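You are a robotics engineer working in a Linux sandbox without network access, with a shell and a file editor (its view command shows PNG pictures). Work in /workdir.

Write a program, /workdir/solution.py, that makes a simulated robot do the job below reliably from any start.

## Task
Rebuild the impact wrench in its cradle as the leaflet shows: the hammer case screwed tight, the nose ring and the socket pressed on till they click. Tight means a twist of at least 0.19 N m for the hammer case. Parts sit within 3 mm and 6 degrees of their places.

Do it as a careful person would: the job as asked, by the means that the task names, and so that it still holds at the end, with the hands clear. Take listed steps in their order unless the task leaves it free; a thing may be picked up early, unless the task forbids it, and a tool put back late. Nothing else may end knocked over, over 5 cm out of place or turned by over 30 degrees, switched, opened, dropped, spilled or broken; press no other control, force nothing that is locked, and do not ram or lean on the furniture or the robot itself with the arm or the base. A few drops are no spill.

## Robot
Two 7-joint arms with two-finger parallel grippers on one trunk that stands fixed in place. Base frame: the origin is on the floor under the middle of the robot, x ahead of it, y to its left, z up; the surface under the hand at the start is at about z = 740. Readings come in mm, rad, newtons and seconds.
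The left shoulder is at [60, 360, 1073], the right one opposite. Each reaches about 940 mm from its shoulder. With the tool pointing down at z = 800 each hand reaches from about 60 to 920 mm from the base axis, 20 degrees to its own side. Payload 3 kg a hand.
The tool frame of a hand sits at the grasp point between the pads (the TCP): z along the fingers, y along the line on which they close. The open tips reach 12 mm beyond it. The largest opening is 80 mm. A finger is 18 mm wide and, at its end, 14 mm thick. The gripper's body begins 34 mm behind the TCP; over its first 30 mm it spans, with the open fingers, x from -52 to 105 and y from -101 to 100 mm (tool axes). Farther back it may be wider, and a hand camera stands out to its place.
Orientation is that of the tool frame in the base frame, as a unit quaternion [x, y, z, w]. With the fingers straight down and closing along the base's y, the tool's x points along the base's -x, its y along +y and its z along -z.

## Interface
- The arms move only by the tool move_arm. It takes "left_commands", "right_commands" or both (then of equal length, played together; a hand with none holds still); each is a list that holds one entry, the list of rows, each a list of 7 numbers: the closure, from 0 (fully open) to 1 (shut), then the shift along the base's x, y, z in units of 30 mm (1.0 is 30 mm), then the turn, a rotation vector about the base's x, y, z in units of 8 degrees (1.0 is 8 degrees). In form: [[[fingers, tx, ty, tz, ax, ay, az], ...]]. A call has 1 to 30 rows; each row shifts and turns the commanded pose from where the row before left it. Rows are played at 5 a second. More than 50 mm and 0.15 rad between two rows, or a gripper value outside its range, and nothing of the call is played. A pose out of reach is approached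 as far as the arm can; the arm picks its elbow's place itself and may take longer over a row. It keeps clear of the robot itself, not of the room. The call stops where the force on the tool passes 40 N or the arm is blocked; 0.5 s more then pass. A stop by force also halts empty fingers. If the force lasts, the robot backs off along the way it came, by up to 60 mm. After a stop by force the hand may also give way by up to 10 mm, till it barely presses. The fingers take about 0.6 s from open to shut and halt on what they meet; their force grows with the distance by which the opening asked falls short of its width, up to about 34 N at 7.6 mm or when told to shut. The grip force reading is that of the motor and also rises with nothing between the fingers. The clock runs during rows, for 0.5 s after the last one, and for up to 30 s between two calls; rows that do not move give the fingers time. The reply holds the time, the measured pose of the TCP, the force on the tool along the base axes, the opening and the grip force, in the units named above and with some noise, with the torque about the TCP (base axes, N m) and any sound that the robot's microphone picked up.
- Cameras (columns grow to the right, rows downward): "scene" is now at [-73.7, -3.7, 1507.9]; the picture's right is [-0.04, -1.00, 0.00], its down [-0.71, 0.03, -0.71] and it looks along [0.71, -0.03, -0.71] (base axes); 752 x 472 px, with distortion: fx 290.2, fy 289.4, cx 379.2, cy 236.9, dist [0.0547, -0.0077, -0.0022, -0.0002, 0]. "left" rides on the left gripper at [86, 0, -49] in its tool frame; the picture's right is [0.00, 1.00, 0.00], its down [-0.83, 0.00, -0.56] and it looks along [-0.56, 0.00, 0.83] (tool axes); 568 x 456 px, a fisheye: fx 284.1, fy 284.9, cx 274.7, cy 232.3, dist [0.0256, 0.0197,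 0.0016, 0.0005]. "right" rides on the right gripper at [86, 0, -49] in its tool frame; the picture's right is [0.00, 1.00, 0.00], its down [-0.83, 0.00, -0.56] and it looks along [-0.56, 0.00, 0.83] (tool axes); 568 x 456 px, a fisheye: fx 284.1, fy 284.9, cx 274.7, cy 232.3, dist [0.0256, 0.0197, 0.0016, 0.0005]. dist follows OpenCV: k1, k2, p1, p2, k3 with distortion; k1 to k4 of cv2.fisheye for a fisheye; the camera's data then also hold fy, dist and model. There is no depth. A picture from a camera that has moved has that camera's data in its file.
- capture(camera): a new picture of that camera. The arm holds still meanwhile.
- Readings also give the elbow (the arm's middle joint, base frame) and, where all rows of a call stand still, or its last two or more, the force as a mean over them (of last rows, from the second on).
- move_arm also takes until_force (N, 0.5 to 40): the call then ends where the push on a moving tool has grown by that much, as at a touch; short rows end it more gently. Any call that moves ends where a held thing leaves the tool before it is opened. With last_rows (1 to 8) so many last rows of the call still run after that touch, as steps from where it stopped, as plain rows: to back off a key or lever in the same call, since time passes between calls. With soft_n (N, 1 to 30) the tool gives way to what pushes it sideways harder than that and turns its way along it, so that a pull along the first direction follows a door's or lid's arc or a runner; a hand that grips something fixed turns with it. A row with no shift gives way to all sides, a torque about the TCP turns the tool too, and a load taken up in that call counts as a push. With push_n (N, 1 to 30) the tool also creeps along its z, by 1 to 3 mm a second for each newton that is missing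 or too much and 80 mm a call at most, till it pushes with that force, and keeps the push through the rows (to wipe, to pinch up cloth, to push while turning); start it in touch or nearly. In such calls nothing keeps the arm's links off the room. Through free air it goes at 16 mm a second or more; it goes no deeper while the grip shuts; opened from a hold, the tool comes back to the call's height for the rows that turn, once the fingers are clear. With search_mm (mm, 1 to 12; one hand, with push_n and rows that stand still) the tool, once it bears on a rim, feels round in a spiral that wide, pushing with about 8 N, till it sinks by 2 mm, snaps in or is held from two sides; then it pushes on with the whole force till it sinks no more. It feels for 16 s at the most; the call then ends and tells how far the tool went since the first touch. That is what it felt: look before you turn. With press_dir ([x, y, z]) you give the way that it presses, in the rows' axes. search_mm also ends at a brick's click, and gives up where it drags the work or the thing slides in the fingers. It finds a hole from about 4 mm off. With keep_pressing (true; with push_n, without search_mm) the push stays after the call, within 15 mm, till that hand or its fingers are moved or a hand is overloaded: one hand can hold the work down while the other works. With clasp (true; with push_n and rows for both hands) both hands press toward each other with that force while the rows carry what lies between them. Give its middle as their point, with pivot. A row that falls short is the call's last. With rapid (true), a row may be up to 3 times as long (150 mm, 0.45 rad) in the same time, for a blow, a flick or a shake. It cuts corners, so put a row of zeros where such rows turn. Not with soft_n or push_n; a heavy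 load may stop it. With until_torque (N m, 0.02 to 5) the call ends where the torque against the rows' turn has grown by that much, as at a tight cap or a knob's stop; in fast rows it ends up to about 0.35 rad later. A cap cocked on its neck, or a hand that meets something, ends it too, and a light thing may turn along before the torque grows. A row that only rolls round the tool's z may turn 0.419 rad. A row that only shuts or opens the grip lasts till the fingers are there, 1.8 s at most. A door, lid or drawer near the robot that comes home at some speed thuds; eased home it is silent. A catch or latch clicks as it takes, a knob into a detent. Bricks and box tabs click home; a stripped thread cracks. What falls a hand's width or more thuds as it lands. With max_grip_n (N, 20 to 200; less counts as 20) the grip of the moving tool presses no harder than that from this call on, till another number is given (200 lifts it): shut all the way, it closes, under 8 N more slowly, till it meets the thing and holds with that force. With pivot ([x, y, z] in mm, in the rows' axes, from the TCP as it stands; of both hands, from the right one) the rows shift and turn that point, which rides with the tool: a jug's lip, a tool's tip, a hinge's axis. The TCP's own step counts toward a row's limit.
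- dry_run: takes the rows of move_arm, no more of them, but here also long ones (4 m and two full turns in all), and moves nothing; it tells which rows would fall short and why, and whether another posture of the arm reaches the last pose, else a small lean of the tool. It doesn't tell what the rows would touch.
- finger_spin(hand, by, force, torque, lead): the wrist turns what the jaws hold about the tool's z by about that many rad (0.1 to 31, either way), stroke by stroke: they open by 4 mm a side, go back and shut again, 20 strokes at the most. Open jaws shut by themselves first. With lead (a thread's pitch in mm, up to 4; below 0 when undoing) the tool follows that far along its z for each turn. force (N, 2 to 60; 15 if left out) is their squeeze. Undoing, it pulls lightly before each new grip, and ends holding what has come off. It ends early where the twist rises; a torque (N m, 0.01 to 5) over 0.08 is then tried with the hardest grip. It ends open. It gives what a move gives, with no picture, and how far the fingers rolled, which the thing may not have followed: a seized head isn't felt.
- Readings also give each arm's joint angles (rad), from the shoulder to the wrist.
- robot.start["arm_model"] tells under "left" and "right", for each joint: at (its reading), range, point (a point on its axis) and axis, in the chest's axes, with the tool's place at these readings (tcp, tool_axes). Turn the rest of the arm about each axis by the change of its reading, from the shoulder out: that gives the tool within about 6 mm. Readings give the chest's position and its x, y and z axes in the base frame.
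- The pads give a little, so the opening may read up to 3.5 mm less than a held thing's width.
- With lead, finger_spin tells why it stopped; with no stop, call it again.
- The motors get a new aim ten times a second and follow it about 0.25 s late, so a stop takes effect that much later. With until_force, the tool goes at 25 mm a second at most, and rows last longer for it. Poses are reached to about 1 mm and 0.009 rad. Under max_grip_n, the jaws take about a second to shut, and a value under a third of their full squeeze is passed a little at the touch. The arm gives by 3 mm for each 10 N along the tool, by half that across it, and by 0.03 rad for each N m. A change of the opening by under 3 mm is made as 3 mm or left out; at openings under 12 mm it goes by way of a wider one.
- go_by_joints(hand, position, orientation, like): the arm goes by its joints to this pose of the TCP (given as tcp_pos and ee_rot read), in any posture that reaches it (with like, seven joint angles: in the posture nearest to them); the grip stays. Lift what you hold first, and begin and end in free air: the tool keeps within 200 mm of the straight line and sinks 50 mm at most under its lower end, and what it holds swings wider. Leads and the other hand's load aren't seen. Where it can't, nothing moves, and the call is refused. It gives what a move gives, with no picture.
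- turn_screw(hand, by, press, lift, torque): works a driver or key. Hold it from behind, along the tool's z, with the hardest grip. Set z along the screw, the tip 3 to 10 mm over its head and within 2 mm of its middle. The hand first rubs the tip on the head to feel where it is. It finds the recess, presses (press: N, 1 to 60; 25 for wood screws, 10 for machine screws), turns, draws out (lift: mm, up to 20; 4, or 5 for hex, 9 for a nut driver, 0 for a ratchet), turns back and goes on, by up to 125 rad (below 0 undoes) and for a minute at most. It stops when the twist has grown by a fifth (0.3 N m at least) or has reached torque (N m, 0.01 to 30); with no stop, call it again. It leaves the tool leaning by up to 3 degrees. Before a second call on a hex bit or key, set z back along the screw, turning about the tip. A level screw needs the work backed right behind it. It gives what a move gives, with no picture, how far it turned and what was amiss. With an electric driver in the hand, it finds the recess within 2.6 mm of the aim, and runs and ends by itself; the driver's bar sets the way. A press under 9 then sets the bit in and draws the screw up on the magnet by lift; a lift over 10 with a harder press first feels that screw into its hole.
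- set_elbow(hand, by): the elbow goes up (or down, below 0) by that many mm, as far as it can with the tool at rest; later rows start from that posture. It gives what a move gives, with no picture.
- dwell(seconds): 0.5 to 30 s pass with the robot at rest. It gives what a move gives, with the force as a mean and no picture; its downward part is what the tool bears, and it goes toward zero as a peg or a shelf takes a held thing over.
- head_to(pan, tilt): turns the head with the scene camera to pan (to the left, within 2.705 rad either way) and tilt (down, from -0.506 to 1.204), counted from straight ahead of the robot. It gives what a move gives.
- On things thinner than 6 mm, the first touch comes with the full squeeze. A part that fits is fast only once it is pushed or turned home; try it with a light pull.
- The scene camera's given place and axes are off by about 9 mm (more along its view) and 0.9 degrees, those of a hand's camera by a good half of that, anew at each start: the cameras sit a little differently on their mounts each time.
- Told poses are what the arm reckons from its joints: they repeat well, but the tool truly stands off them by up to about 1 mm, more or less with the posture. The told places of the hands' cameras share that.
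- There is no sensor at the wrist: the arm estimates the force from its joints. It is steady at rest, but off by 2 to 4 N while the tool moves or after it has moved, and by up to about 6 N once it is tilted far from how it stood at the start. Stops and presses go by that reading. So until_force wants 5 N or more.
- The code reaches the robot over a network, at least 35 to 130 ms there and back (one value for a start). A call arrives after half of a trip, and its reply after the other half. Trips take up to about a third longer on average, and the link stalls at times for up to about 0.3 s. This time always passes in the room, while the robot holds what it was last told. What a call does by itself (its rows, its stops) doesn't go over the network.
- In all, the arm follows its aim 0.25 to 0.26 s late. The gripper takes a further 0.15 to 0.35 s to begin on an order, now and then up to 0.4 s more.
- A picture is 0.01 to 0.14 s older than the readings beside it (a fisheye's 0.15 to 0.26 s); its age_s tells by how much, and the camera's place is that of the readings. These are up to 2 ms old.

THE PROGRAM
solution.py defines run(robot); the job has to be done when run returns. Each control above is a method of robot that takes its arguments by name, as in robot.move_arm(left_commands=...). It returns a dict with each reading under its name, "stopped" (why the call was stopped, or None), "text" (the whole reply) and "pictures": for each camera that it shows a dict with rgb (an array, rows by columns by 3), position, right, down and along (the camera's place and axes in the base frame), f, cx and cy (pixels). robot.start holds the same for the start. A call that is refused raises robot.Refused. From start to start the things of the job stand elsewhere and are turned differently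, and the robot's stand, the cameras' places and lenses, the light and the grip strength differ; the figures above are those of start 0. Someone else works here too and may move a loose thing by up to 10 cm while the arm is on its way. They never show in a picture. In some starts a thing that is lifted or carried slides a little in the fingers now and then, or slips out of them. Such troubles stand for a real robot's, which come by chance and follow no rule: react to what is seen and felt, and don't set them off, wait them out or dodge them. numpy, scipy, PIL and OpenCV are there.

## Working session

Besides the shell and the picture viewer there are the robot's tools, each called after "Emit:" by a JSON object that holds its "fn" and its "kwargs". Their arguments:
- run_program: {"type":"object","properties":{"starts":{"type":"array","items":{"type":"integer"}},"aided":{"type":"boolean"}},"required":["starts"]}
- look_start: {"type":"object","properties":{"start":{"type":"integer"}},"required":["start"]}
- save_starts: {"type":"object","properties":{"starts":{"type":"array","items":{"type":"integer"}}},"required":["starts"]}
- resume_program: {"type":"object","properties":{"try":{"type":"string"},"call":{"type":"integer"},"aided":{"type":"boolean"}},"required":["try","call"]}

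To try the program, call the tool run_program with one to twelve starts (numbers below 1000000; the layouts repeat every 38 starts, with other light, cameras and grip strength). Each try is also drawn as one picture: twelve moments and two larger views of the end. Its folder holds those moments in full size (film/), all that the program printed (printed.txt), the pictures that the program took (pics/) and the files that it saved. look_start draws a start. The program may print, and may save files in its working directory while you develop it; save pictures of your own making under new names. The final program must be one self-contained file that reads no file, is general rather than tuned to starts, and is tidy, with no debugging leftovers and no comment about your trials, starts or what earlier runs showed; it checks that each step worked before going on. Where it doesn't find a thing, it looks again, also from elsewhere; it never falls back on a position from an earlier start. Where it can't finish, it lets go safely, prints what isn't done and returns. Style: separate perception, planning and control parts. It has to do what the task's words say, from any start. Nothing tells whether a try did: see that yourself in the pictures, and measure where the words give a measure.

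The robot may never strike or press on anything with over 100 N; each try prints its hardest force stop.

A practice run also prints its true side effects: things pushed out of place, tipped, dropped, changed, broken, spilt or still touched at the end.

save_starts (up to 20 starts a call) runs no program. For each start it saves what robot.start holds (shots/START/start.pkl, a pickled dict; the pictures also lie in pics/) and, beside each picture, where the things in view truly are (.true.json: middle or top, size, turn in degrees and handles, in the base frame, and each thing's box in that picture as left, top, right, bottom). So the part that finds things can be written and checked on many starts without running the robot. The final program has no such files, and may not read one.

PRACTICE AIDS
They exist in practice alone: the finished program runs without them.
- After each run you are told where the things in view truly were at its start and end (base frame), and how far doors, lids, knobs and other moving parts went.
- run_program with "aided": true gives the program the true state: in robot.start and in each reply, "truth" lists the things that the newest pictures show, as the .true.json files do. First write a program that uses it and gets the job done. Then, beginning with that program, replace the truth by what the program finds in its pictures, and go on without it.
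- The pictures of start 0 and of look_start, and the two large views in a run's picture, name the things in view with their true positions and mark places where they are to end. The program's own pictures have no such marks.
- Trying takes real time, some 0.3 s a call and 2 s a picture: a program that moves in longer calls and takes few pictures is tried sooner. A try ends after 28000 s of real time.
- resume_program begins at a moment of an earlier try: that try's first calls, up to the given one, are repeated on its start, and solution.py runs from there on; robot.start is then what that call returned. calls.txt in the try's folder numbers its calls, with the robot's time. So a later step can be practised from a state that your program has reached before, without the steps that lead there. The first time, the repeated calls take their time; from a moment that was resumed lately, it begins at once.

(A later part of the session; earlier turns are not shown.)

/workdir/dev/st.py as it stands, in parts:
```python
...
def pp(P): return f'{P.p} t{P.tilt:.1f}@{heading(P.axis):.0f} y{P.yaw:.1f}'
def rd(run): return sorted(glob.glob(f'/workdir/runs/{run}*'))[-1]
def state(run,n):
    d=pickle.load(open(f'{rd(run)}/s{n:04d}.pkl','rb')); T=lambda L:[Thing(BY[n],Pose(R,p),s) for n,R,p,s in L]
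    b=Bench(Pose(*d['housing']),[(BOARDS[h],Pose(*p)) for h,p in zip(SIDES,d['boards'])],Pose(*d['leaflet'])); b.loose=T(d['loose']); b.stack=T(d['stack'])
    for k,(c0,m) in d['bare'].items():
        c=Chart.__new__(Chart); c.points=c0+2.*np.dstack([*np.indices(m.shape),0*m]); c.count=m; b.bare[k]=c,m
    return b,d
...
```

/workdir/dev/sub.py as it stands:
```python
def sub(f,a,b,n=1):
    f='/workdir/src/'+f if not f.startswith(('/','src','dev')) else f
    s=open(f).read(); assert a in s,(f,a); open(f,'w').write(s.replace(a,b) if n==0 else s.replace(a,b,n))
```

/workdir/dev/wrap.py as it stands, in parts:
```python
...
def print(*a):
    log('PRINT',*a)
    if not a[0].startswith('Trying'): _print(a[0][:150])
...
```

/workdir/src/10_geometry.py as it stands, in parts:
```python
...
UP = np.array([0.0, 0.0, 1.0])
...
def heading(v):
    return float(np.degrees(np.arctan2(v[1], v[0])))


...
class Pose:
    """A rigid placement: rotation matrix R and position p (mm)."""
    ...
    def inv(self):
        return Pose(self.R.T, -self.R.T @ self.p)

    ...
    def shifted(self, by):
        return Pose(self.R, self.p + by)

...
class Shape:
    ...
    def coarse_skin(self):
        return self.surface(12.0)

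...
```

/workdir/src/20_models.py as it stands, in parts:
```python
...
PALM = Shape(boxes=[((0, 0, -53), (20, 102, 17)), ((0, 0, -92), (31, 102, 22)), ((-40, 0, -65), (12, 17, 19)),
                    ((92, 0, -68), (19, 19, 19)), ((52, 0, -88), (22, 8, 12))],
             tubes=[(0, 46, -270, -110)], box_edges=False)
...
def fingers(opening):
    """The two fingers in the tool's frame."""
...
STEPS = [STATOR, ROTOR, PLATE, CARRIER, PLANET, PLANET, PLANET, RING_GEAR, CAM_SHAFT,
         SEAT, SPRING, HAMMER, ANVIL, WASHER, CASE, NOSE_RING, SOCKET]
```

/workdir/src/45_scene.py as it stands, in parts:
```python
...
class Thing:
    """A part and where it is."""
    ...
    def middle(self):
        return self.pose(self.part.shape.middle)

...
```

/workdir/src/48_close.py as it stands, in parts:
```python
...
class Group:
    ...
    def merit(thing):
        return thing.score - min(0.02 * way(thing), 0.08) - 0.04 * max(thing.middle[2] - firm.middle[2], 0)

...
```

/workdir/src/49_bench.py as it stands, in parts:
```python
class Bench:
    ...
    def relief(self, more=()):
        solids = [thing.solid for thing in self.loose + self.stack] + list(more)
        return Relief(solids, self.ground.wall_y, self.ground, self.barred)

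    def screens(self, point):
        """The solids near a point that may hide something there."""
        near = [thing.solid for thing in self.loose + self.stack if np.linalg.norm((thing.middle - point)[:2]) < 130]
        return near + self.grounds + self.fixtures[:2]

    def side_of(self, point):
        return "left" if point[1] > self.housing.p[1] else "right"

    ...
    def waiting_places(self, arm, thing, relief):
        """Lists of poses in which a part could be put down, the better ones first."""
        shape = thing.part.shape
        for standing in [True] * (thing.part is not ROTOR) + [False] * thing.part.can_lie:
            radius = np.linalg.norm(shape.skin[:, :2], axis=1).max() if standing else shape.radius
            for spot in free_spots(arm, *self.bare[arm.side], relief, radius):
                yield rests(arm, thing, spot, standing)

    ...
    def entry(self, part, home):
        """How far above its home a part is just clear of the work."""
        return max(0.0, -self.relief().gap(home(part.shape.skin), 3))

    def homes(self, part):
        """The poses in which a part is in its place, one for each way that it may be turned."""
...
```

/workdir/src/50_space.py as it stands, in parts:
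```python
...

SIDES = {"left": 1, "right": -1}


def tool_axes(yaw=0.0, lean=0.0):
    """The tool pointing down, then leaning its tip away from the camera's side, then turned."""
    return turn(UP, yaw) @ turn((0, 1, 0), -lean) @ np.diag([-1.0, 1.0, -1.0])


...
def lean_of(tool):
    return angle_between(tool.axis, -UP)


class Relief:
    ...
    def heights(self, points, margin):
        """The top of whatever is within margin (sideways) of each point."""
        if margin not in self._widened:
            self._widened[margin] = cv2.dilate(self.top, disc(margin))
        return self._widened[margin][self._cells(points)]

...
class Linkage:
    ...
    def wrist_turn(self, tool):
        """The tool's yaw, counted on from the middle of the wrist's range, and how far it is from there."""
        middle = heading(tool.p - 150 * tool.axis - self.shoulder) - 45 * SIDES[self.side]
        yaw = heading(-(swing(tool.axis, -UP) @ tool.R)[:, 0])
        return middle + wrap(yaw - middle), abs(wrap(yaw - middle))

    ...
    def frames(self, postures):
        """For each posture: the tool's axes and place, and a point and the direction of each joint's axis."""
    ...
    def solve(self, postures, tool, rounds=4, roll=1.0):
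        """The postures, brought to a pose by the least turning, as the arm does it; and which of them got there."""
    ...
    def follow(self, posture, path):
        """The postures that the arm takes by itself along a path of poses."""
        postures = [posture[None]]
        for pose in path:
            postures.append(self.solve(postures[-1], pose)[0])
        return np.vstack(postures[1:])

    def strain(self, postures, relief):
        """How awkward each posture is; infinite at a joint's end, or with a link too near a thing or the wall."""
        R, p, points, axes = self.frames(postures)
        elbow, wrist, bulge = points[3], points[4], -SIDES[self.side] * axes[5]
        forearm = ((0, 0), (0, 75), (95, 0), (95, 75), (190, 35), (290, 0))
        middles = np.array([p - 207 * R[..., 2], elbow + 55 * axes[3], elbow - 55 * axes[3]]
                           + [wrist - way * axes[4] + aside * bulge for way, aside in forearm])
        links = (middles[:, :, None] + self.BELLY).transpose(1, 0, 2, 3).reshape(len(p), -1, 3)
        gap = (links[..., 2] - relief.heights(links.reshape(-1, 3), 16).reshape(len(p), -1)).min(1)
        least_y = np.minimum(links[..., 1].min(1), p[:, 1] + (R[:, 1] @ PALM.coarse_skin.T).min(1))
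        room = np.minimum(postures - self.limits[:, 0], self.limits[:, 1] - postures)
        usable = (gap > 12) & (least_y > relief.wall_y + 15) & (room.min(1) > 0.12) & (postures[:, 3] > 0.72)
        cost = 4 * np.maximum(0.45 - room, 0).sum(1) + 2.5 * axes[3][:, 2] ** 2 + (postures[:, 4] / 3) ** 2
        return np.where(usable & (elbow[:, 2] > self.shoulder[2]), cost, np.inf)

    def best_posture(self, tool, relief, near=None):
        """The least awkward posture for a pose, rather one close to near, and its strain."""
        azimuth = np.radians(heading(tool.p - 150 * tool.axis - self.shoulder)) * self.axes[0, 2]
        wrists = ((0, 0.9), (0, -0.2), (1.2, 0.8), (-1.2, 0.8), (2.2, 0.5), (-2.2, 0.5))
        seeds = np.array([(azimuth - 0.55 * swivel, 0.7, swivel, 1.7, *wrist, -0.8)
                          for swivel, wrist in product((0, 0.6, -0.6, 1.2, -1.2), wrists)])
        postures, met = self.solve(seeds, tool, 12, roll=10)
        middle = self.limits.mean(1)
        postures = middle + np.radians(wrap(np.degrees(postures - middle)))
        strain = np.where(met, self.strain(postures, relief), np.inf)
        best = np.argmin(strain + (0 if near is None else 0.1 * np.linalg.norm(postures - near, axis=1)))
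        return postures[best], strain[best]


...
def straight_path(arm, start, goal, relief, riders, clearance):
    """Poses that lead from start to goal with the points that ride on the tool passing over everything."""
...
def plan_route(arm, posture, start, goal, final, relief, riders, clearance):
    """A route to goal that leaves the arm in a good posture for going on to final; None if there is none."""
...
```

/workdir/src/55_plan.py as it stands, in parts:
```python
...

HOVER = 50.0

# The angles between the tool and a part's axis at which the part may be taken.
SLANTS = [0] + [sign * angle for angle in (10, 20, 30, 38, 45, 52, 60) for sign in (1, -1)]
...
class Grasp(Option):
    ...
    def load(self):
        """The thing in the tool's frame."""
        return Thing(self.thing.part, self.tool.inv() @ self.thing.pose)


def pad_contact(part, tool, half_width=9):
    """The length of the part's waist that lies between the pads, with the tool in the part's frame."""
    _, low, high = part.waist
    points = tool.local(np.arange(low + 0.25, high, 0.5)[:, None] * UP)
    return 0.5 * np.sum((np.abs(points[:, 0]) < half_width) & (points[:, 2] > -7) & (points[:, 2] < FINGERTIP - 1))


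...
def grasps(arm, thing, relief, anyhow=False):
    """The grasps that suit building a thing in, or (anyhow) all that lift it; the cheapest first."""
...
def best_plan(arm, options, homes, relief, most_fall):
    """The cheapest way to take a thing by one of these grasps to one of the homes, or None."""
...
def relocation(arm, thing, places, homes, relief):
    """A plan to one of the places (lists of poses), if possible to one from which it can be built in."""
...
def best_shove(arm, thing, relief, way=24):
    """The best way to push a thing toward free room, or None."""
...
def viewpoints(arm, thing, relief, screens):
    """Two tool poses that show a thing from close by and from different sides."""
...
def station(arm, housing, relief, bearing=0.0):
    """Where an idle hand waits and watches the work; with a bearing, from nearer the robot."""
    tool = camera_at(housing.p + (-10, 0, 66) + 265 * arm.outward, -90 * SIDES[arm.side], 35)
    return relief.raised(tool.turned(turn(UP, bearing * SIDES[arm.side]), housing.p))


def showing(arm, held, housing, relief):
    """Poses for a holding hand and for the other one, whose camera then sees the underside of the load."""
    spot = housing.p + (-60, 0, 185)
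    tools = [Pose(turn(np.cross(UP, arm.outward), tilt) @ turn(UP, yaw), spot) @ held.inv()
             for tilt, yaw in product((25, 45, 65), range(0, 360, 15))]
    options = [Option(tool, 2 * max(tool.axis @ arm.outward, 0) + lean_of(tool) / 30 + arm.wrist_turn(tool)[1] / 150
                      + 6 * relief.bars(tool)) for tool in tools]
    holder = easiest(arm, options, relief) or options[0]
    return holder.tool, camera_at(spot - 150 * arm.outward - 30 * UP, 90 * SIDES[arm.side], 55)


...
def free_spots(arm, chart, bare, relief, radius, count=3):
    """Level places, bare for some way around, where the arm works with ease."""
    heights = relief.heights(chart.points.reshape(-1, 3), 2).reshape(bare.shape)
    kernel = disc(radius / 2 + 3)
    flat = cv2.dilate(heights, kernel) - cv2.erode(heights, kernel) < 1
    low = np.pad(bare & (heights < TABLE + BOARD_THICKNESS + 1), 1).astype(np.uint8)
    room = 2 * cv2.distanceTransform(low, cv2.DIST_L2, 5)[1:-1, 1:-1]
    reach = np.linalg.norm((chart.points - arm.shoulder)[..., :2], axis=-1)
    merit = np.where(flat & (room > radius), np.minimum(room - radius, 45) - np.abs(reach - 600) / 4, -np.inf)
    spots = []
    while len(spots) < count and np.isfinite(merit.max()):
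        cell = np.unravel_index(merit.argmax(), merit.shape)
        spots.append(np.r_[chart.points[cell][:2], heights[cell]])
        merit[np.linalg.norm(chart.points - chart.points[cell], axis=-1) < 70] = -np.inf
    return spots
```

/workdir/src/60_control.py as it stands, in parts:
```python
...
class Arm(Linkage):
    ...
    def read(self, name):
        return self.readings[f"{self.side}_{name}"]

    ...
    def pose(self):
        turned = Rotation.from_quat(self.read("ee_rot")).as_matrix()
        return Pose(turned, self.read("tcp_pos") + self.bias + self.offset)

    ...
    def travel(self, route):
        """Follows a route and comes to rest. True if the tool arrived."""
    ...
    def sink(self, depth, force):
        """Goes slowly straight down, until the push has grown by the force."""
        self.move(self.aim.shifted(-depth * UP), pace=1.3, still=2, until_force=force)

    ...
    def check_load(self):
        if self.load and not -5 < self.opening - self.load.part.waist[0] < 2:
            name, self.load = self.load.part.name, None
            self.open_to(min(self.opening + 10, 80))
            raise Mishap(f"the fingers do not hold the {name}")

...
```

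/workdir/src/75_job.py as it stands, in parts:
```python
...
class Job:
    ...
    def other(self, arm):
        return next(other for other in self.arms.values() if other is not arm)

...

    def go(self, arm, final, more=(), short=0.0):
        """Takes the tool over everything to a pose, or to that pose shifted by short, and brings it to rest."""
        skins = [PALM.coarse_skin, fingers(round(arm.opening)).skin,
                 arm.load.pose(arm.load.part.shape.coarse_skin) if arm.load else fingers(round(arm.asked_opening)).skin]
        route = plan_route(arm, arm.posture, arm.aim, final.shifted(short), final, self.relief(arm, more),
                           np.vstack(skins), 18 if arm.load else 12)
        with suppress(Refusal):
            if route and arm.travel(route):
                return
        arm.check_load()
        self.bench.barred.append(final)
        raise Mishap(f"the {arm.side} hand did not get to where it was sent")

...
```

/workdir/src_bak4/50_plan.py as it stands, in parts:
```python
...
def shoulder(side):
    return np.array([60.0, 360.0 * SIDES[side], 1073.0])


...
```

```bash
cd /workdir && ls runs | tr '\n' ' ' && cat > dev/t31.py <<'EOF'
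from st import *
S0=pickle.load(open('/workdir/shots/0/start.pkl','rb'))
class Sim(Linkage):
    def __init__(s,side):
        super().__init__(side,S0['arm_model'][side],S0['chest position']); s.q=np.array(S0[side+'_joint angles']); s.aim=s.rest_tool; s.sw=0; s.n=0; s.t=0
    def go(s,final,rel,short=0.,load=None,tag=''):
        t=time.time()
        riders=np.vstack([PALM.coarse_skin,fingers(80 if not load else round(load.part.waist[0])).skin]+([load.pose(load.part.shape.coarse_skin)] if load else []))
        r=plan_route(s,s.q,s.aim,final.shifted(short),final,rel,riders,18 if load else 12); s.n+=1; s.t+=time.time()-t
        if r is None: print('   NO ROUTE',tag,s.q,pp(s.aim),pp(final),s.best_posture(final,rel)); s.q=s.best_posture(final,rel)[0]; s.aim=final.shifted(short); return
        if r.posture is None: s.q=s.follow(s.q,r.path)[-1]
        else:
            if os.environ.get('V'): print('   swing',tag,s.q,'>',r.posture,[round(p.p[2]) for p in r.path])
            s.q=s.follow(r.posture,r.path[1:])[-1]; s.sw+=1
        s.aim=r.path[-1]
if __name__=='__main__':
  for run in sys.argv[1:]:
    f=sorted(glob.glob(rd(run if '_' in run else f'sim{run}_')+'/s0*.pkl'))[0]
    b,d=state(run if '_' in run else f'sim{run}_',int(f[-8:-4])); print(run); t00=time.time(); A={s:Sim(s) for s in SIDES}
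    while len(b.stack)<17:
        part=STEPS[len(b.stack)]; th=next((t for t in b.loose if t.part is part),None)
        if th is None: b.stack.append(Thing(part,b.homes(part)[0])); continue
        b.loose.remove(th); side=b.side_of(th.middle); arm=A[side]; other=A['left' if side=='right' else 'right']
        W=station(other,b.housing,b.relief()); hand=[(fingers(80),W),(PALM,W)]; other.go(W,b.relief(),tag='park')
        t0=time.time(); V=viewpoints(arm,th,b.relief(hand+[th.solid]),b.screens(th.middle)); tv=time.time()-t0
        if not V: print('   no viewpoints',part.name,th.middle)
        for v in V: arm.go(v,b.relief(hand+[th.solid]),tag='view '+part.name)
        for hop in range(4):
            t0=time.time(); rel=b.relief(hand); p=best_plan(arm,grasps(arm,th,rel),b.homes(part),rel,part.fall)
            if p:
                tool=p.setting.tool
                if p.cost>11 or hop or os.environ.get('V'): print(f'   {part.name:14} {th.middle.round()} t{th.pose.tilt:.0f} cost {p.cost:.1f} lean {lean_of(p.grasp.tool):.0f}>{lean_of(tool):.0f} contact {pad_contact(part,p.grasp.thing.pose.inv()@p.grasp.tool)} fall {p.setting.fall:.1f} yaw {arm.wrist_turn(p.grasp.tool)[0]:.0f}>{arm.wrist_turn(tool)[0]:.0f} {tv:.1f}+{time.time()-t0:.1f}s')
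                arm.go(p.grasp.tool,b.relief(hand+[th.solid]),-50*p.grasp.tool.axis,tag='grasp '+part.name); arm.q=arm.follow(arm.q,[p.grasp.tool]*2)[-1]; arm.aim=p.grasp.tool
                arm.go(tool,rel,(b.entry(part,p.setting.home)+16)*UP,p.grasp.load,tag='set '+part.name)
                arm.aim=tool.shifted(-50*tool.axis); arm.q=arm.follow(arm.q,[tool,arm.aim,arm.aim])[-1]
                break
            p=relocation(arm,th,b.waiting_places(arm,th,b.relief([th.solid])),b.homes(part),rel)
            if not p:
                sh=best_shove(arm,th,rel); print('   SHOVE' if sh else '   STUCK',part.name,th.middle.round(),f't{th.pose.tilt:.0f}@{heading(th.pose.axis):.0f}',sh and (sh.shift,sh.tool.p,round(sh.opening),round(sh.cost,1)))
                if not sh: break
                th=Thing(part,th.pose.shifted(.85*sh.shift)); continue
            print(f'   hop {part.name} {th.middle.round()} t{th.pose.tilt:.0f}@{heading(th.pose.axis):.0f} lean {lean_of(p.grasp.tool):.0f} -> {pp(p.setting.home)} cost {p.cost:.1f} {time.time()-t0:.0f}s'); th=Thing(part,p.setting.home)
        b.stack.append(Thing(part,b.homes(part)[0]))
    print('  ',{s:(a.n,a.sw,round(a.t,1)) for s,a in A.items()},f'{time.time()-t00:.0f}s')
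EOF
cd dev && V=1 python3 t31.py 0 | cut -c1-200
```

```text
002_start1 004_start0 005_start0 006_start0 007_start0 008_start12 009_start1 010_start12 011_start12 012_start0 012_start2 012_start3 012_start4 012_start5 012_start6 012_start7 012_start8 013_start0 014_start0 015_start0 016_start0 017_start0 018_start0 019_start0 020_start0 021_start0 022_start0 023_start8 024_start8 025_start0 025_start2 025_start5 025_start8 026_start8 027_start0 027_start18 027_start2 027_start27 028_start0 sim0_ sim2_ sim3_ sim4_ sim5_ sim6_ sim7_ sim8_ 0
   swing view stator [ 0.14 -0.02  0.04  2.1   0.    1.06  0.19] > [ 0.46  0.87 -0.53  1.58  0.67  0.59  0.14] [1067, 840, 840]
   swing view stator [ 0.46  0.87 -0.53  1.58  0.67  0.59  0.14] > [-0.52  0.73  0.64  1.6  -0.6   0.73 -1.22] [930, 930, 840]
   stator         [821. 355. 762.] t23 cost 21.5 lean 46>60 contact 7.5 fall 21.9 yaw -141>-177 0.5+5.1s
   swing grasp stator [-0.46  0.88  0.54  1.58 -0.69  0.6  -1.16] > [-0.54  1.23  1.14  1.45 -1.91  1.5  -1.52] [840, 870, 815]
   NO ROUTE set stator [-0.5   1.38  1.03  1.31 -2.01  1.39 -1.51] [828.64 355.21 779.84] t134.3@62 y-95.4 [665.    0.  806.7] t120.0@3 y-177.1 (array([ 1.57,  1.45, -1.25,  1.86, -0.83, -0.27, -0.86]
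   swing view rotor [ 1.71  1.4  -1.29  2.02 -0.85 -0.28 -0.85] > [ 0.46  0.26 -0.2   2.26  0.08  0.64  0.72] [1012, 891, 866]
   rotor          [582. 221. 781.] t0 cost 3.2 lean 0>0 contact 14.0 fall 0.0 yaw -0>-30 0.4+3.8s
   swing grasp rotor [ 0.12  0.31  0.13  2.26 -0.07  0.58 -1.26] > [-0.94  0.75  1.24  2.18 -0.94  0.92  0.87] [956, 885, 860]
   swing set rotor [-0.81  0.85  1.04  2.16 -1.09  0.82  0.94] > [ 0.17  0.64  0.46  1.51 -0.31  1.07  0.18] [900, 959, 869]
   swing view bearing plate [ 0.19  0.75  0.43  1.55 -0.36  0.93  0.2 ] > [ 0.43  0.51 -0.11  1.75  0.07  0.88  0.29] [903, 921, 831]
   swing view bearing plate [ 0.42  0.66 -0.1   1.76  0.09  0.73  0.28] > [ 0.52  0.67 -0.21  1.75  0.19  0.73 -1.88] [831, 831, 831]
   bearing plate  [687. 144. 754.] t22 cost 9.4 lean 12>10 contact 6.5 fall 8.5 yaw -86>-202 0.4+2.5s
   swing grasp bearing plate [ 0.52  0.67 -0.21  1.75  0.19  0.73 -1.88] > [ 1.24  1.1  -1.13  1.59  0.85  1.16 -1.55] [856, 867, 812]
   NO ROUTE set bearing plate [ 1.16  1.24 -1.    1.57  0.94  1.03 -1.57] [687.24 140.51 763.34] t168.3@94 y-85.9 [665.   -0.  819.7] t170.0@158 y158.2 (array([ 0.27,  0.93,  0.36,  1.32, -0.3 ,  1.12
   swing view planet carrier [ 0.27  0.89  0.38  1.27 -0.28  1.21 -2.86] > [-1.19  0.69  1.13  2.27 -0.94  0.79  1.14] [924, 852, 827]
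   hop planet carrier [576. 371. 754.] t15@94 lean 30 -> [711. 440. 740.] t0.0@74 y-83.2 cost 17.3 2s
   planet carrier [711. 440. 749.] t0 cost 7.2 lean 0>0 contact 2.5 fall 0.0 yaw -106>-23 0.4+0.7s
   swing set planet carrier [-0.98  1.26  1.05  1.65 -1.26  1.05 -1.34] > [ 0.17  0.61  0.48  1.48 -0.29  1.12  0.3 ] [842, 989, 859]
   swing view planet gear [ 0.19  0.75  0.43  1.54 -0.36  0.93  0.34] > [ 0.07  0.8   0.03  1.47 -0.03  0.87  0.11] [933, 842, 817]
   planet gear    [776. 293. 758.] t4 cost 6.1 lean 6>10 contact 7.5 fall 0.9 yaw -51>-7 0.5+3.0s
   swing grasp planet gear [-0.15  0.88  0.31  1.45 -0.32  0.86 -1.31] > [-0.66  1.1   0.98  1.5  -0.93  0.99 -0.38] [817, 841, 816]
   swing set planet gear [-0.59  1.22  0.9   1.43 -0.99  0.91 -0.37] > [-0.08  0.71  0.77  1.61 -0.69  0.93  0.81] [821, 953, 863]
   swing view planet gear [-0.04  0.78  0.7   1.66 -0.77  0.81  0.88] > [ 0.02  0.76  0.02  1.55 -0.02  0.83  0.05] [972, 842, 817]
   planet gear    [764. 332. 758.] t4 cost 4.3 lean 4>0 contact 7.5 fall 0.0 yaw -55>-55 0.4+1.7s
   swing grasp planet gear [-0.22  0.83  0.31  1.54 -0.31  0.82 -1.36] > [-0.63  1.04  0.93  1.5  -0.98  1.09 -0.4 ] [817, 841, 816]
   swing set planet gear [-0.58  1.16  0.85  1.45 -1.05  1.01 -0.38] > [ 0.    0.72  0.65  1.58 -0.49  1.01 -0.15] [821, 918, 863]
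   swing view planet gear [ 0.02  0.77  0.63  1.59 -0.52  0.96 -0.13] > [ 0.16  0.75 -0.01  1.48  0.01  0.91  0.67] [938, 872, 817]
   planet gear    [769. 254. 758.] t1 cost 5.1 lean 1>0 contact 7.5 fall 0.0 yaw -57>-117 0.5+2.2s
   swing grasp planet gear [-0.07  0.86  0.28  1.47 -0.28  0.85 -0.75] > [-0.51  1.09  0.94  1.42 -0.93  1.12 -0.41] [817, 841, 816]
   swing set planet gear [-0.46  1.2   0.86  1.37 -0.99  1.03 -0.39] > [ 0.35  0.61  0.26  1.52 -0.17  1.03 -1.4 ] [856, 953, 863]
   swing view ring gear [ 0.36  0.7   0.24  1.55 -0.2   0.91 -1.38] > [ 1.79  0.37 -1.47  2.16  0.44  0.99  1.12] [908, 1009, 829]
   swing view ring gear [ 1.29  0.62 -0.87  2.2   0.79  0.67  0.9 ] > [ 1.51  0.75 -1.13  2.19  0.97  0.85 -1.29] [829, 854, 829]
   ring gear      [559. 155. 751.] t13 cost 8.4 lean 21>10 contact 7.0 fall 0.0 yaw -128>-29 0.4+9.1s
   NO ROUTE grasp ring gear [ 1.47  0.79 -1.06  2.18  1.02  0.82 -1.32] [559.47 155.14 828.79] t180.0@0 y-156.9 [556.71 154.34 761.43] t159.1@27 y-178.9 (array([-0.78,  1.24,  1.19,  2.22, -1.9 ,  1.1
   NO ROUTE set ring gear [-0.78  1.24  1.19  2.22 -1.9   1.19 -0.7 ] [556.71 154.34 761.43] t159.1@27 y-178.9 [665.59  -0.33 833.82] t170.0@151 y-28.8 (array([0.54, 0.87, 0.  , 1.33, 0.01, 1.12, 0.03
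   swing view cam shaft [0.53 0.83 0.   1.26 0.01 1.22 0.03] > [-0.02  0.48 -0.01  2.    0.01  0.66 -0.04] [908, 854, 854]
   cam shaft      [668. 379. 769.] t18 cost 4.1 lean 18>0 contact 18.0 fall 0.0 yaw -116>-31 0.4+1.6s
   swing grasp cam shaft [-0.39  0.52  0.36  1.99 -0.28  0.68 -1.94] > [ 0.95  0.73 -1.33  1.85  1.03  1.39 -2.74] [909, 1003, 823]
   swing set cam shaft [ 0.75  1.01 -0.96  1.85  1.35  1.12 -2.92] > [ 0.29  0.56  0.32  1.46 -0.18  1.15  0.09] [865, 1012, 882]
   swing park [ 0.3   0.67  0.29  1.54 -0.22  0.96  0.12] > [ 0.14  0.42  0.07  1.98  0.84  0.81 -1.99] [936, 914, 889]
   spring seat    [ 637. -206.  762.] t0 cost 4.8 lean 0>0 contact 3.0 fall 6.3 yaw 55>40 0.5+1.3s
   spring         [ 556. -232.  751.] t0 cost 1.5 lean 0>0 contact 16.0 fall 0.0 yaw 17>32 0.4+0.7s
   hammer         [ 615. -344.  763.] t1 cost 1.3 lean 1>0 contact 15.0 fall 1.1 yaw 63>58 0.4+0.9s
   anvil          [ 721. -148.  768.] t21 cost 2.9 lean 21>0 contact 18.0 fall 0.0 yaw 111>10 0.4+0.5s
   thrust washer  [ 709. -262.  760.] t0 cost 4.4 lean 0>0 contact 3.0 fall 5.6 yaw 50>50 0.5+0.9s
   hop hammer case [ 811. -187.  779.] t90@1 lean 0 -> [583.9  -73.31 769.7 ] t90.0@-128 y-128.1 cost 7.5 2s
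   hammer case    [ 555. -110.  770.] t90 cost 8.4 lean 30>60 contact 14.5 fall 0.0 yaw 52>180 0.5+0.5s
   swing grasp hammer case [ 0.16  0.93  0.11  1.11 -0.1   1.11 -2.35] > [ 0.48  0.31  0.04  2.37  1.75  0.18 -2.1 ] [890, 838, 813]
   swing set hammer case [ 0.51  0.54  0.01  2.19  2.01  0.2  -2.36] > [ 0.62  0.24 -0.06  1.93 -1.56  0.47 -1.26] [860, 1086, 956]
   nose ring      [ 791. -304.  755.] t0 cost 1.5 lean 0>0 contact 9.0 fall 0.6 yaw 57>72 0.4+0.7s
   socket         [ 743. -391.  754.] t89 cost 8.3 lean 29>60 contact 21.0 fall 0.0 yaw 71>180 0.4+0.3s
   swing grasp socket [-0.09  0.72  0.05  1.66 -0.05  0.77  0.51] > [-0.19  0.76  0.02  1.7   0.74  0.75 -1.99] [829, 799, 799]
   swing set socket [-0.17  0.87  0.05  1.64  0.76  0.69 -2.  ] > [ 0.61  0.4  -0.05  1.93 -1.84  0.49 -0.94] [810, 982, 957]
   {'left': (44, 26, 6.5), 'right': (41, 4, 3.6)} 61s
```

```bash
cd /workdir && cat dev/sub.py && python3 - <<'EOF'
import sys; sys.path.insert(0,'dev')
from sub import sub
sub('src/50_space.py',"""        elbow, wrist, bulge = points[3], points[4], -SIDES[self.side] * axes[5]
        forearm = ((0, 0), (0, 75), (95, 0), (95, 75), (190, 35), (290, 0))
        middles = np.array([p - 207 * R[..., 2], elbow + 55 * axes[3], elbow - 55 * axes[3]]
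                           + [wrist - way * axes[4] + aside * bulge for way, aside in forearm])
""","""        elbow, wrist = points[3], points[4]
        forearm = ((0, 0), (0, 75), (95, 0), (95, 75), (190, 35), (290, 0))
        middles = np.array([p - 207 * R[..., 2], elbow + 55 * axes[3], elbow - 55 * axes[3]]
                           + [wrist + SIDES[self.side] * (back * axes[4] - bulge * axes[5]) for back, bulge in forearm])
""")
EOF
cd dev && V=1 python3 t31.py 0 | cut -c1-200
```

```text
def sub(f,a,b,n=1):
    f='/workdir/src/'+f if not f.startswith(('/','src','dev')) else f
    s=open(f).read(); assert a in s,(f,a); open(f,'w').write(s.replace(a,b) if n==0 else s.replace(a,b,n))
0
   stator         [821. 355. 762.] t23 cost 9.4 lean 3>20 contact 8.5 fall 22.5 yaw 3>-27 0.5+1.3s
   rotor          [582. 221. 781.] t0 cost 1.4 lean 0>0 contact 14.0 fall 0.0 yaw -60>-30 0.5+1.9s
   bearing plate  [687. 144. 754.] t22 cost 4.4 lean 22>0 contact 6.5 fall 7.1 yaw -71>-37 0.4+0.8s
   planet carrier [576. 371. 754.] t15 cost 10.0 lean 30>45 contact 4.0 fall 3.8 yaw -86>-203 0.4+0.4s
   planet gear    [776. 293. 758.] t4 cost 3.6 lean 4>0 contact 7.5 fall 0.0 yaw -52>-7 0.5+1.0s
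   planet gear    [764. 332. 758.] t4 cost 2.6 lean 4>0 contact 7.5 fall 0.0 yaw -55>-55 0.4+0.7s
   planet gear    [769. 254. 758.] t1 cost 3.6 lean 1>0 contact 7.5 fall 0.0 yaw -57>-117 0.4+1.3s
   ring gear      [559. 155. 751.] t13 cost 2.5 lean 13>0 contact 11.0 fall 0.0 yaw -8>-29 0.5+0.8s
   cam shaft      [668. 379. 769.] t18 cost 1.9 lean 18>0 contact 18.0 fall 0.0 yaw -41>-76 0.5+0.9s
   spring seat    [ 637. -206.  762.] t0 cost 4.8 lean 0>0 contact 3.0 fall 6.3 yaw 55>40 0.5+1.3s
   spring         [ 556. -232.  751.] t0 cost 1.5 lean 0>0 contact 16.0 fall 0.0 yaw 17>32 0.5+0.8s
   hammer         [ 615. -344.  763.] t1 cost 1.3 lean 1>0 contact 15.0 fall 1.1 yaw 63>58 0.5+1.0s
   anvil          [ 721. -148.  768.] t21 cost 2.9 lean 21>0 contact 18.0 fall 0.0 yaw 111>10 0.5+0.5s
   thrust washer  [ 709. -262.  760.] t0 cost 4.4 lean 0>0 contact 3.0 fall 5.6 yaw 50>50 0.5+0.9s
   hop hammer case [ 811. -187.  779.] t90@1 lean 0 -> [583.9  -73.31 769.7 ] t90.0@-128 y-128.1 cost 7.5 2s
   hammer case    [ 555. -110.  770.] t90 cost 8.4 lean 30>60 contact 14.5 fall 0.0 yaw 52>180 0.5+0.5s
   swing grasp hammer case [ 0.16  0.93  0.11  1.11 -0.1   1.11 -2.35] > [ 0.48  0.31  0.04  2.37  1.75  0.18 -2.1 ] [890, 838, 813]
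   swing set hammer case [ 0.51  0.54  0.01  2.19  2.01  0.2  -2.36] > [ 0.62  0.24 -0.06  1.93 -1.56  0.47 -1.26] [860, 1086, 956]
   nose ring      [ 791. -304.  755.] t0 cost 1.5 lean 0>0 contact 9.0 fall 0.6 yaw 57>72 0.5+0.7s
   socket         [ 743. -391.  754.] t89 cost 8.3 lean 29>60 contact 21.0 fall 0.0 yaw 71>180 0.5+0.3s
   swing grasp socket [-0.09  0.72  0.05  1.66 -0.05  0.77  0.51] > [-0.19  0.76  0.02  1.7   0.74  0.75 -1.99] [829, 799, 799]
   swing set socket [-0.17  0.87  0.05  1.64  0.76  0.69 -2.  ] > [ 0.61  0.4  -0.05  1.93 -1.84  0.49 -0.94] [810, 982, 957]
   {'left': (44, 0, 3.6), 'right': (41, 4, 3.7)} 36s
```

```bash
cd /workdir/dev && (python3 t31.py 2 3 4 5 027_start27 > /tmp/a.txt & python3 t31.py 6 7 8 027_start18 > /tmp/b.txt; wait); cat /tmp/a.txt /tmp/b.txt | cut -c1-220
```

```text
2
   hop rotor [874. 234. 751.] t91@-5 lean 29 -> [675.02 446.44 752.4 ] t90.0@-124 y-124.2 cost 15.0 1s
   rotor          [657. 420. 752.] t90 cost 12.8 lean 38>52 contact 17.5 fall 0.0 yaw -124>-60 0.4+0.3s
   hop anvil [ 677. -126.  750.] t96@108 lean 18 -> [ 627.11 -429.84  750.35] t90.0@-139 y-149.4 cost 15.2 1s
   anvil          [ 611. -444.  750.] t90 cost 10.9 lean 30>60 contact 15.0 fall 0.0 yaw 41>-79 0.5+0.2s
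   NO ROUTE grasp anvil [ 0.75  0.7  -0.42  1.76  0.39  0.77  0.65] [ 676.7  -125.62  836.2 ] t180.0@0 y173.1 [ 607.18 -447.35  756.46] t150.0@41 y41.3 (array([-0.28,  0.6 ,  0.13,  2.16,  1.43,  0.34, -2.27]), np.float6
   hop hammer case [ 774. -125.  770.] t90@1 lean 15 -> [ 646.08 -413.17  769.7 ] t90.0@-139 y-138.8 cost 10.4 2s
   hammer case    [ 611. -444.  770.] t90 cost 8.2 lean 30>60 contact 14.5 fall 0.0 yaw 41>180 0.5+0.7s
   NO ROUTE grasp hammer case [ 0.49  0.87 -0.25  1.26  0.22  1.04  0.74] [ 773.66 -124.67  880.85] t180.0@0 y173.1 [ 592.  -460.7  769.7] t150.0@41 y41.3 (array([-0.29,  0.54,  0.1 ,  2.21,  1.41,  0.37, -2.27]), np.flo
   {'left': (44, 2, 3.7), 'right': (41, 2, 4.1)} 40s
3
   hop hammer case [ 748. -169.  783.] t103@10 lean 32 -> [ 706.86 -539.66  769.7 ] t90.0@-149 y-147.7 cost 16.1 1s
   hammer case    [ 667. -564.  770.] t90 cost 9.0 lean 33>60 contact 14.5 fall 0.0 yaw 35>-91 0.5+0.8s
   NO ROUTE view socket [-0.49  0.86  0.21  1.52 -0.28  0.53 -1.19] [ 780.99 -588.38  827.36] t165.0@-18 y-95.2 [ 799.63 -594.29  829.94] t180.0@0 y-156.9 (array([-0.3 ,  1.05, -0.01,  1.05,  0.01,  1.04,  0.74]), np.flo
   hop socket [ 800. -594.  754.] t92@-157 lean 22 -> [ 669.34 -558.31  753.4 ] t90.0@-149 y-150.1 cost 9.9 2s
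   socket         [ 653. -568.  753.] t90 cost 13.7 lean 33>60 contact 8.0 fall 0.0 yaw 35>-74 0.4+0.3s
   {'left': (44, 0, 3.6), 'right': (41, 1, 3.7)} 39s
4
   hop hammer case [ 825. -172.  777.] t91@-56 lean 42 -> [ 657. -428.  740.] t0.0@-116 y-115.9 cost 18.3 4s
   hammer case    [ 657. -428.  787.] t0 cost 1.4 lean 0>0 contact 8.0 fall 0.0 yaw 34>60 0.5+2.7s
   {'left': (44, 0, 3.5), 'right': (41, 3, 3.5)} 41s
5
   SHOVE anvil [ 652. -129.  749.] t96@139 (array([-20.78,  12.  ,   0.  ]), array([ 644.2 , -122.41,  761.61]), 77, np.float64(1.4))
   hop anvil [ 635. -119.  749.] t96@139 lean 9 -> [ 669.1  -435.83  750.34] t90.0@-139 y-128.7 cost 13.2 1s
   hop anvil [ 653. -450.  750.] t90@-139 lean 30 -> [ 565. -128.  740.] t0.0@1 y11.3 cost 10.6 1s
   anvil          [ 565. -128.  761.] t0 cost 1.2 lean 0>0 contact 18.0 fall 0.0 yaw 151>50 0.5+0.9s
   hop hammer case [ 785. -171.  778.] t90@50 lean 15 -> [ 713.15 -461.16  769.7 ] t90.0@171 y171.2 cost 9.2 2s
   hammer case    [ 667. -454.  770.] t90 cost 8.3 lean 30>60 contact 14.5 fall 0.0 yaw 171>60 0.5+1.4s
   hop socket [ 801. -376.  758.] t106@-96 lean 31 -> [ 668.96 -423.11  753.4 ] t90.0@-137 y-136.4 cost 7.4 1s
   socket         [ 655. -436.  753.] t90 cost 8.8 lean 30>60 contact 21.0 fall 0.0 yaw 43>179 0.4+0.2s
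   {'left': (44, 0, 3.5), 'right': (41, 5, 3.6)} 40s
027_start27
   anvil          [ 590. -146.  749.] t97 cost 11.5 lean 45>52 contact 10.0 fall 0.0 yaw 171>80 0.5+0.3s
   hop hammer case [ 821. -140.  778.] t90@78 lean 0 -> [ 672.04 -434.75  769.7 ] t90.0@126 y126.4 cost 9.5 2s
   hammer case    [ 644. -397.  770.] t90 cost 6.3 lean 60>30 contact 9.5 fall 0.0 yaw 126>60 0.5+0.5s
   {'left': (44, 2, 3.7), 'right': (41, 4, 3.5)} 35s
6
   socket         [ 810. -366.  763.] t92 cost 11.6 lean 35>60 contact 9.0 fall 0.0 yaw 57>75 0.4+0.2s
   {'left': (44, 0, 3.6), 'right': (41, 2, 3.4)} 37s
7
   hop rotor [625. 113. 753.] t91@-94 lean 14 -> [679.91 397.66 752.4 ] t90.0@136 y135.7 cost 12.6 1s
   rotor          [657. 420. 752.] t90 cost 9.4 lean 30>60 contact 13.5 fall 0.0 yaw -44>-180 0.5+0.3s
   hop hammer case [ 893. -118.  769.] t91@-58 lean 30 -> [ 687.33 -404.34  769.7 ] t90.0@-137 y-137.3 cost 13.9 1s
   hammer case    [ 653. -436.  770.] t90 cost 8.1 lean 30>60 contact 14.5 fall 0.0 yaw 43>180 0.4+0.6s
   NO ROUTE grasp hammer case [ 0.13  1.12  0.29  0.92 -0.32  0.88 -2.74] [ 865.67 -125.72  876.16] t165.0@16 y-147.6 [ 634.4  -453.15  769.7 ] t150.0@43 y42.7 (array([-0.3 ,  0.61,  0.14,  2.1 ,  1.26,  0.36, -2.13]), n
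   {'left': (44, 2, 3.8), 'right': (41, 2, 3.8)} 36s
8
   {'left': (44, 0, 3.6), 'right': (41, 4, 3.7)} 34s
027_start18
   socket         [ 734. -506.  754.] t91 cost 13.9 lean 34>60 contact 8.5 fall 0.0 yaw -32>105 0.4+0.2s
   NO ROUTE grasp socket [ 0.29  0.72 -0.5   1.89  0.73  0.43 -0.17] [ 714.8  -502.02  826.88] t165.0@-12 y5.5 [ 742.98 -516.05  763.6 ] t145.8@121 y-86.9 (array([-0.36,  1.31,  0.05,  0.72,  0.32,  1.58,  0.15]), np.flo
   {'left': (44, 2, 3.7), 'right': (41, 1, 3.6)} 33s
```

```bash
cd /workdir/dev && cat > t48.py <<'EOF'
import t31
from t31 import *
def why(arm,postures,relief):
    self=arm
    R, p, points, axes = self.frames(postures)
    elbow, wrist = points[3], points[4]
    forearm = ((0, 0), (0, 75), (95, 0), (95, 75), (190, 35), (290, 0))
    middles = np.array([p - 207 * R[..., 2], elbow + 55 * axes[3], elbow - 55 * axes[3]]+ [wrist + SIDES[self.side] * (back * axes[4] - bulge * axes[5]) for back, bulge in forearm])
    links = (middles[:, :, None] + self.BELLY).transpose(1, 0, 2, 3).reshape(len(p), -1, 3)
    gap = (links[..., 2] - relief.heights(links.reshape(-1, 3), 16).reshape(len(p), -1)).min(1)
    least_y = np.minimum(links[..., 1].min(1), p[:, 1] + (R[:, 1] @ PALM.coarse_skin.T).min(1))
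    room = np.minimum(postures - self.limits[:, 0], self.limits[:, 1] - postures)
    return f'gap {gap.min():.0f} wall {least_y.min()-relief.wall_y:.0f} room {room.min():.2f} q4 {postures[:,3].min():.2f} elbow {elbow[:,2].min():.0f}'
_go=Sim.go
def go(s,final,rel,short=0.,load=None,tag=''):
    riders=np.vstack([PALM.coarse_skin,fingers(80 if not load else round(load.part.waist[0])).skin]+([load.pose(load.part.shape.coarse_skin)] if load else []))
    cl=18 if load else 12
    if plan_route(s,s.q,s.aim,final.shifted(short),final,rel,riders,cl) is None:
        best,least=s.best_posture(final,rel,s.q); path=straight_path(s,s.aim,final.shifted(short),rel,riders,cl)
        print('     straight',why(s,s.follow(s.q,path+[final]),rel),'best',best,least,why(s,best[None],rel))
        for rises in ((0,0),(55,55),(180,180)):
            tops = [end.shifted(rise * UP) for end, rise in zip((s.aim,final.shifted(short)), rises)]
            first, last = (s.follow(posture, [top] * 2)[-1] for posture, top in zip((s.q,best), tops))
            between = np.linspace(first, last, 3 + int(np.abs(last - first).max() / 0.07))
            R, p, _, _ = s.frames(between); points = (riders @ R.transpose(0, 2, 1) + p[:, None]).reshape(-1, 3)
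            print('     joint',rises,f'{rel.gap(points,16):.0f}',why(s,between,rel))
    _go(s,final,rel,short,load,tag)
Sim.go=go
exec(open('t31.py').read().split("if __name__=='__main__':")[1].replace('\n  ','\n'))
EOF
(python3 t48.py 2 3 > /tmp/a.txt & python3 t48.py 7 027_start18 > /tmp/b.txt; wait); cat /tmp/a.txt /tmp/b.txt | grep -A0 "straight\|joint\|NO ROUTE" | cut -c1-170
```

```text
     straight gap 141 wall 14 room 0.74 q4 1.76 elbow 1267 best [-0.18  0.6   0.02  2.15  1.47  0.39 -2.28] 0.24108356333178466 gap 141 wall 30 room 0.88 q4 2.15 elbow 12
     joint (0, 0) 17 gap 178 wall 14 room 0.78 q4 1.76 elbow 1267
     joint (55, 55) 72 gap 234 wall 14 room 0.71 q4 1.76 elbow 1291
     joint (180, 180) 197 gap 362 wall 14 room 0.66 q4 1.68 elbow 1329
   NO ROUTE grasp anvil [ 0.75  0.7  -0.42  1.76  0.39  0.77  0.65] [ 676.7  -125.62  836.2 ] t180.0@0 y173.1 [ 607.18 -447.35  756.46] t150.0@41 y41.3 (array([-0.28,  0.
--
     straight gap 154 wall -8 room 0.65 q4 1.26 elbow 1215 best [-0.29  0.54  0.1   2.21  1.41  0.37 -2.27] 0.2284777423661779 gap 153 wall 17 room 0.82 q4 2.21 elbow 130
     joint (0, 0) 14 gap 163 wall 0 room 0.72 q4 1.26 elbow 1215
     joint (55, 55) 72 gap 222 wall 0 room 0.66 q4 1.23 elbow 1234
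     joint (180, 180) 198 gap 354 wall 0 room 0.63 q4 1.03 elbow 1253
   NO ROUTE grasp hammer case [ 0.49  0.87 -0.25  1.26  0.22  1.04  0.74] [ 773.66 -124.67  880.85] t180.0@0 y173.1 [ 592.  -460.7  769.7] t150.0@41 y41.3 (array([-0.29, 
--
     straight gap 198 wall 13 room 0.67 q4 1.05 elbow 1158 best [-0.3   1.05 -0.01  1.05  0.01  1.04  0.74] 0.00022150639408671883 gap 214 wall 38 room 0.68 q4 1.05 elbow
     joint (0, 0) 43 gap 198 wall 1 room 0.68 q4 1.05 elbow 1160
     joint (55, 55) 99 gap 253 wall 1 room 0.76 q4 1.06 elbow 1186
     joint (180, 180) 225 gap 379 wall -2 room 0.79 q4 0.90 elbow 1213
   NO ROUTE view socket [-0.49  0.86  0.21  1.52 -0.28  0.53 -1.19] [ 780.99 -588.38  827.36] t165.0@-18 y-95.2 [ 799.63 -594.29  829.94] t180.0@0 y-156.9 (array([-0.3 , 
--
     straight gap 154 wall 2 room 0.61 q4 0.92 elbow 1141 best [-0.3   0.61  0.14  2.1   1.26  0.36 -2.13] 0.19238943062577427 gap 154 wall 22 room 0.93 q4 2.10 elbow 128
     joint (0, 0) 7 gap 158 wall 5 room 0.61 q4 0.92 elbow 1141
     joint (55, 55) 65 gap 213 wall 5 room 0.69 q4 0.91 elbow 1165
     joint (180, 180) 193 gap 350 wall 5 room 0.45 q4 0.55 elbow 1160
   NO ROUTE grasp hammer case [ 0.13  1.12  0.29  0.92 -0.32  0.88 -2.74] [ 865.67 -125.72  876.16] t165.0@16 y-147.6 [ 634.4  -453.15  769.7 ] t150.0@43 y42.7 (array([-0
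--
     straight gap 140 wall -2 room 0.10 q4 0.20 elbow 982 best [-0.36  1.31  0.05  0.72  0.32  1.58  0.15] 0.16054844795074408 gap 140 wall 23 room 0.41 q4 0.72 elbow 107
     joint (0, 0) -15 gap 167 wall 3 room 0.35 q4 0.51 elbow 1054
     joint (55, 55) 48 gap 226 wall 0 room 0.13 q4 0.24 elbow 1030
     joint (180, 180) 168 gap 329 wall 4 room 0.41 q4 0.51 elbow 1134
   NO ROUTE grasp socket [ 0.29  0.72 -0.5   1.89  0.73  0.43 -0.17] [ 714.8  -502.02  826.88] t165.0@-12 y5.5 [ 742.98 -516.05  763.6 ] t145.8@121 y-86.9 (array([-0.36, 
```

```bash
cd /workdir && python3 - <<'EOF'
import sys; sys.path.insert(0,'dev')
from sub import sub
sub('50_space.py',"""        least_y = np.minimum(links[..., 1].min(1), p[:, 1] + (R[:, 1] @ PALM.coarse_skin.T).min(1))
        room = np.minimum(postures - self.limits[:, 0], self.limits[:, 1] - postures)
        usable = (gap > 12) & (least_y > relief.wall_y + 15) & (room.min(1) > 0.12) & (postures[:, 3] > 0.72)
        cost = 4 * np.maximum(0.45 - room, 0).sum(1) + 2.5 * axes[3][:, 2] ** 2 + (postures[:, 4] / 3) ** 2
        return np.where(usable & (elbow[:, 2] > self.shoulder[2]), cost, np.inf)
""","""        to_wall = np.minimum(links[..., 1].min(1), p[:, 1] + (R[:, 1] @ PALM.coarse_skin.T).min(1)) - relief.wall_y
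        room = np.minimum(postures - self.limits[:, 0], self.limits[:, 1] - postures)
        usable = (gap > 12) & (to_wall > 10) & (room.min(1) > 0.12) & (postures[:, 3] > 0.72)
        cost = (4 * np.maximum(0.45 - room, 0).sum(1) + 2.5 * axes[3][:, 2] ** 2 + (postures[:, 4] / 3) ** 2
                + np.maximum(50 - to_wall, 0) / 15)
        return np.where(usable & (elbow[:, 2] > self.shoulder[2]), cost, np.inf)
""")
sub('50_space.py',"""        \"\"\"The least awkward posture for a pose, rather one close to near, and its strain.\"\"\"
""","""        \"\"\"The least awkward posture for a pose and for drawing back from it, rather one close to near; its strain.\"\"\"
""")
sub('50_space.py',"""        strain = np.where(met, self.strain(postures, relief), np.inf)
""","""        drawn_back = self.solve(postures, tool.shifted(-HOVER * tool.axis), 3)[0]
        strain = np.where(met, self.strain(np.r_[postures, drawn_back], relief).reshape(2, -1).max(0), np.inf)
""")
sub('50_space.py','''SIDES = {"left": 1, "right": -1}
''','''SIDES = {"left": 1, "right": -1}
HOVER = 50.0
''')
sub('55_plan.py','''HOVER = 50.0

''','')
sub('55_plan.py','''def showing(arm''','''def open_air(arm, housing):
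    """A pose high over the arm's half of the bench, from which it gets everywhere."""
    return Pose(tool_axes(-45 * SIDES[arm.side]), housing.p + (-60, 0, 170) + 240 * arm.outward)


def showing(arm''')
sub('55_plan.py',"""    merit = np.where(flat & (room > radius), np.minimum(room - radius, 45) - np.abs(reach - 600) / 4, -np.inf)
""","""    merit = np.minimum(room - radius, 45) - np.abs(reach - 600) / 4 + np.minimum(chart.points[..., 1] - relief.wall_y, 230)
    merit[~flat | (room <= radius)] = -np.inf
""")
sub('75_job.py','''    def go(self, arm, final, more=(), short=0.0):
        """Takes the tool over everything to a pose, or to that pose shifted by short, and brings it to rest."""
        skins = [PALM.coarse_skin, fingers(round(arm.opening)).skin,
                 arm.load.pose(arm.load.part.shape.coarse_skin) if arm.load else fingers(round(arm.asked_opening)).skin]
        route = plan_route(arm, arm.posture, arm.aim, final.shifted(short), final, self.relief(arm, more),
                           np.vstack(skins), 18 if arm.load else 12)
        with suppress(Refusal):
            if route and arm.travel(route):
                return
        arm.check_load()
''','''    def go(self, arm, final, more=(), short=0.0):
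        """Takes the tool over everything to a pose, or to that pose shifted by short, and brings it to rest."""
        passage = Passage(arm, self.relief(arm, more), arm.riders, 18 if arm.load else 12)
        with suppress(Refusal):
            for route in passage.routes(arm.posture, arm.aim, final.shifted(short), final, open_air(arm, self.bench.housing)):
                if not arm.travel(route):
                    break
                if route.path[-1] is goal:
                    return
        arm.check_load()
''')
EOF
```

```text
(no output)
```

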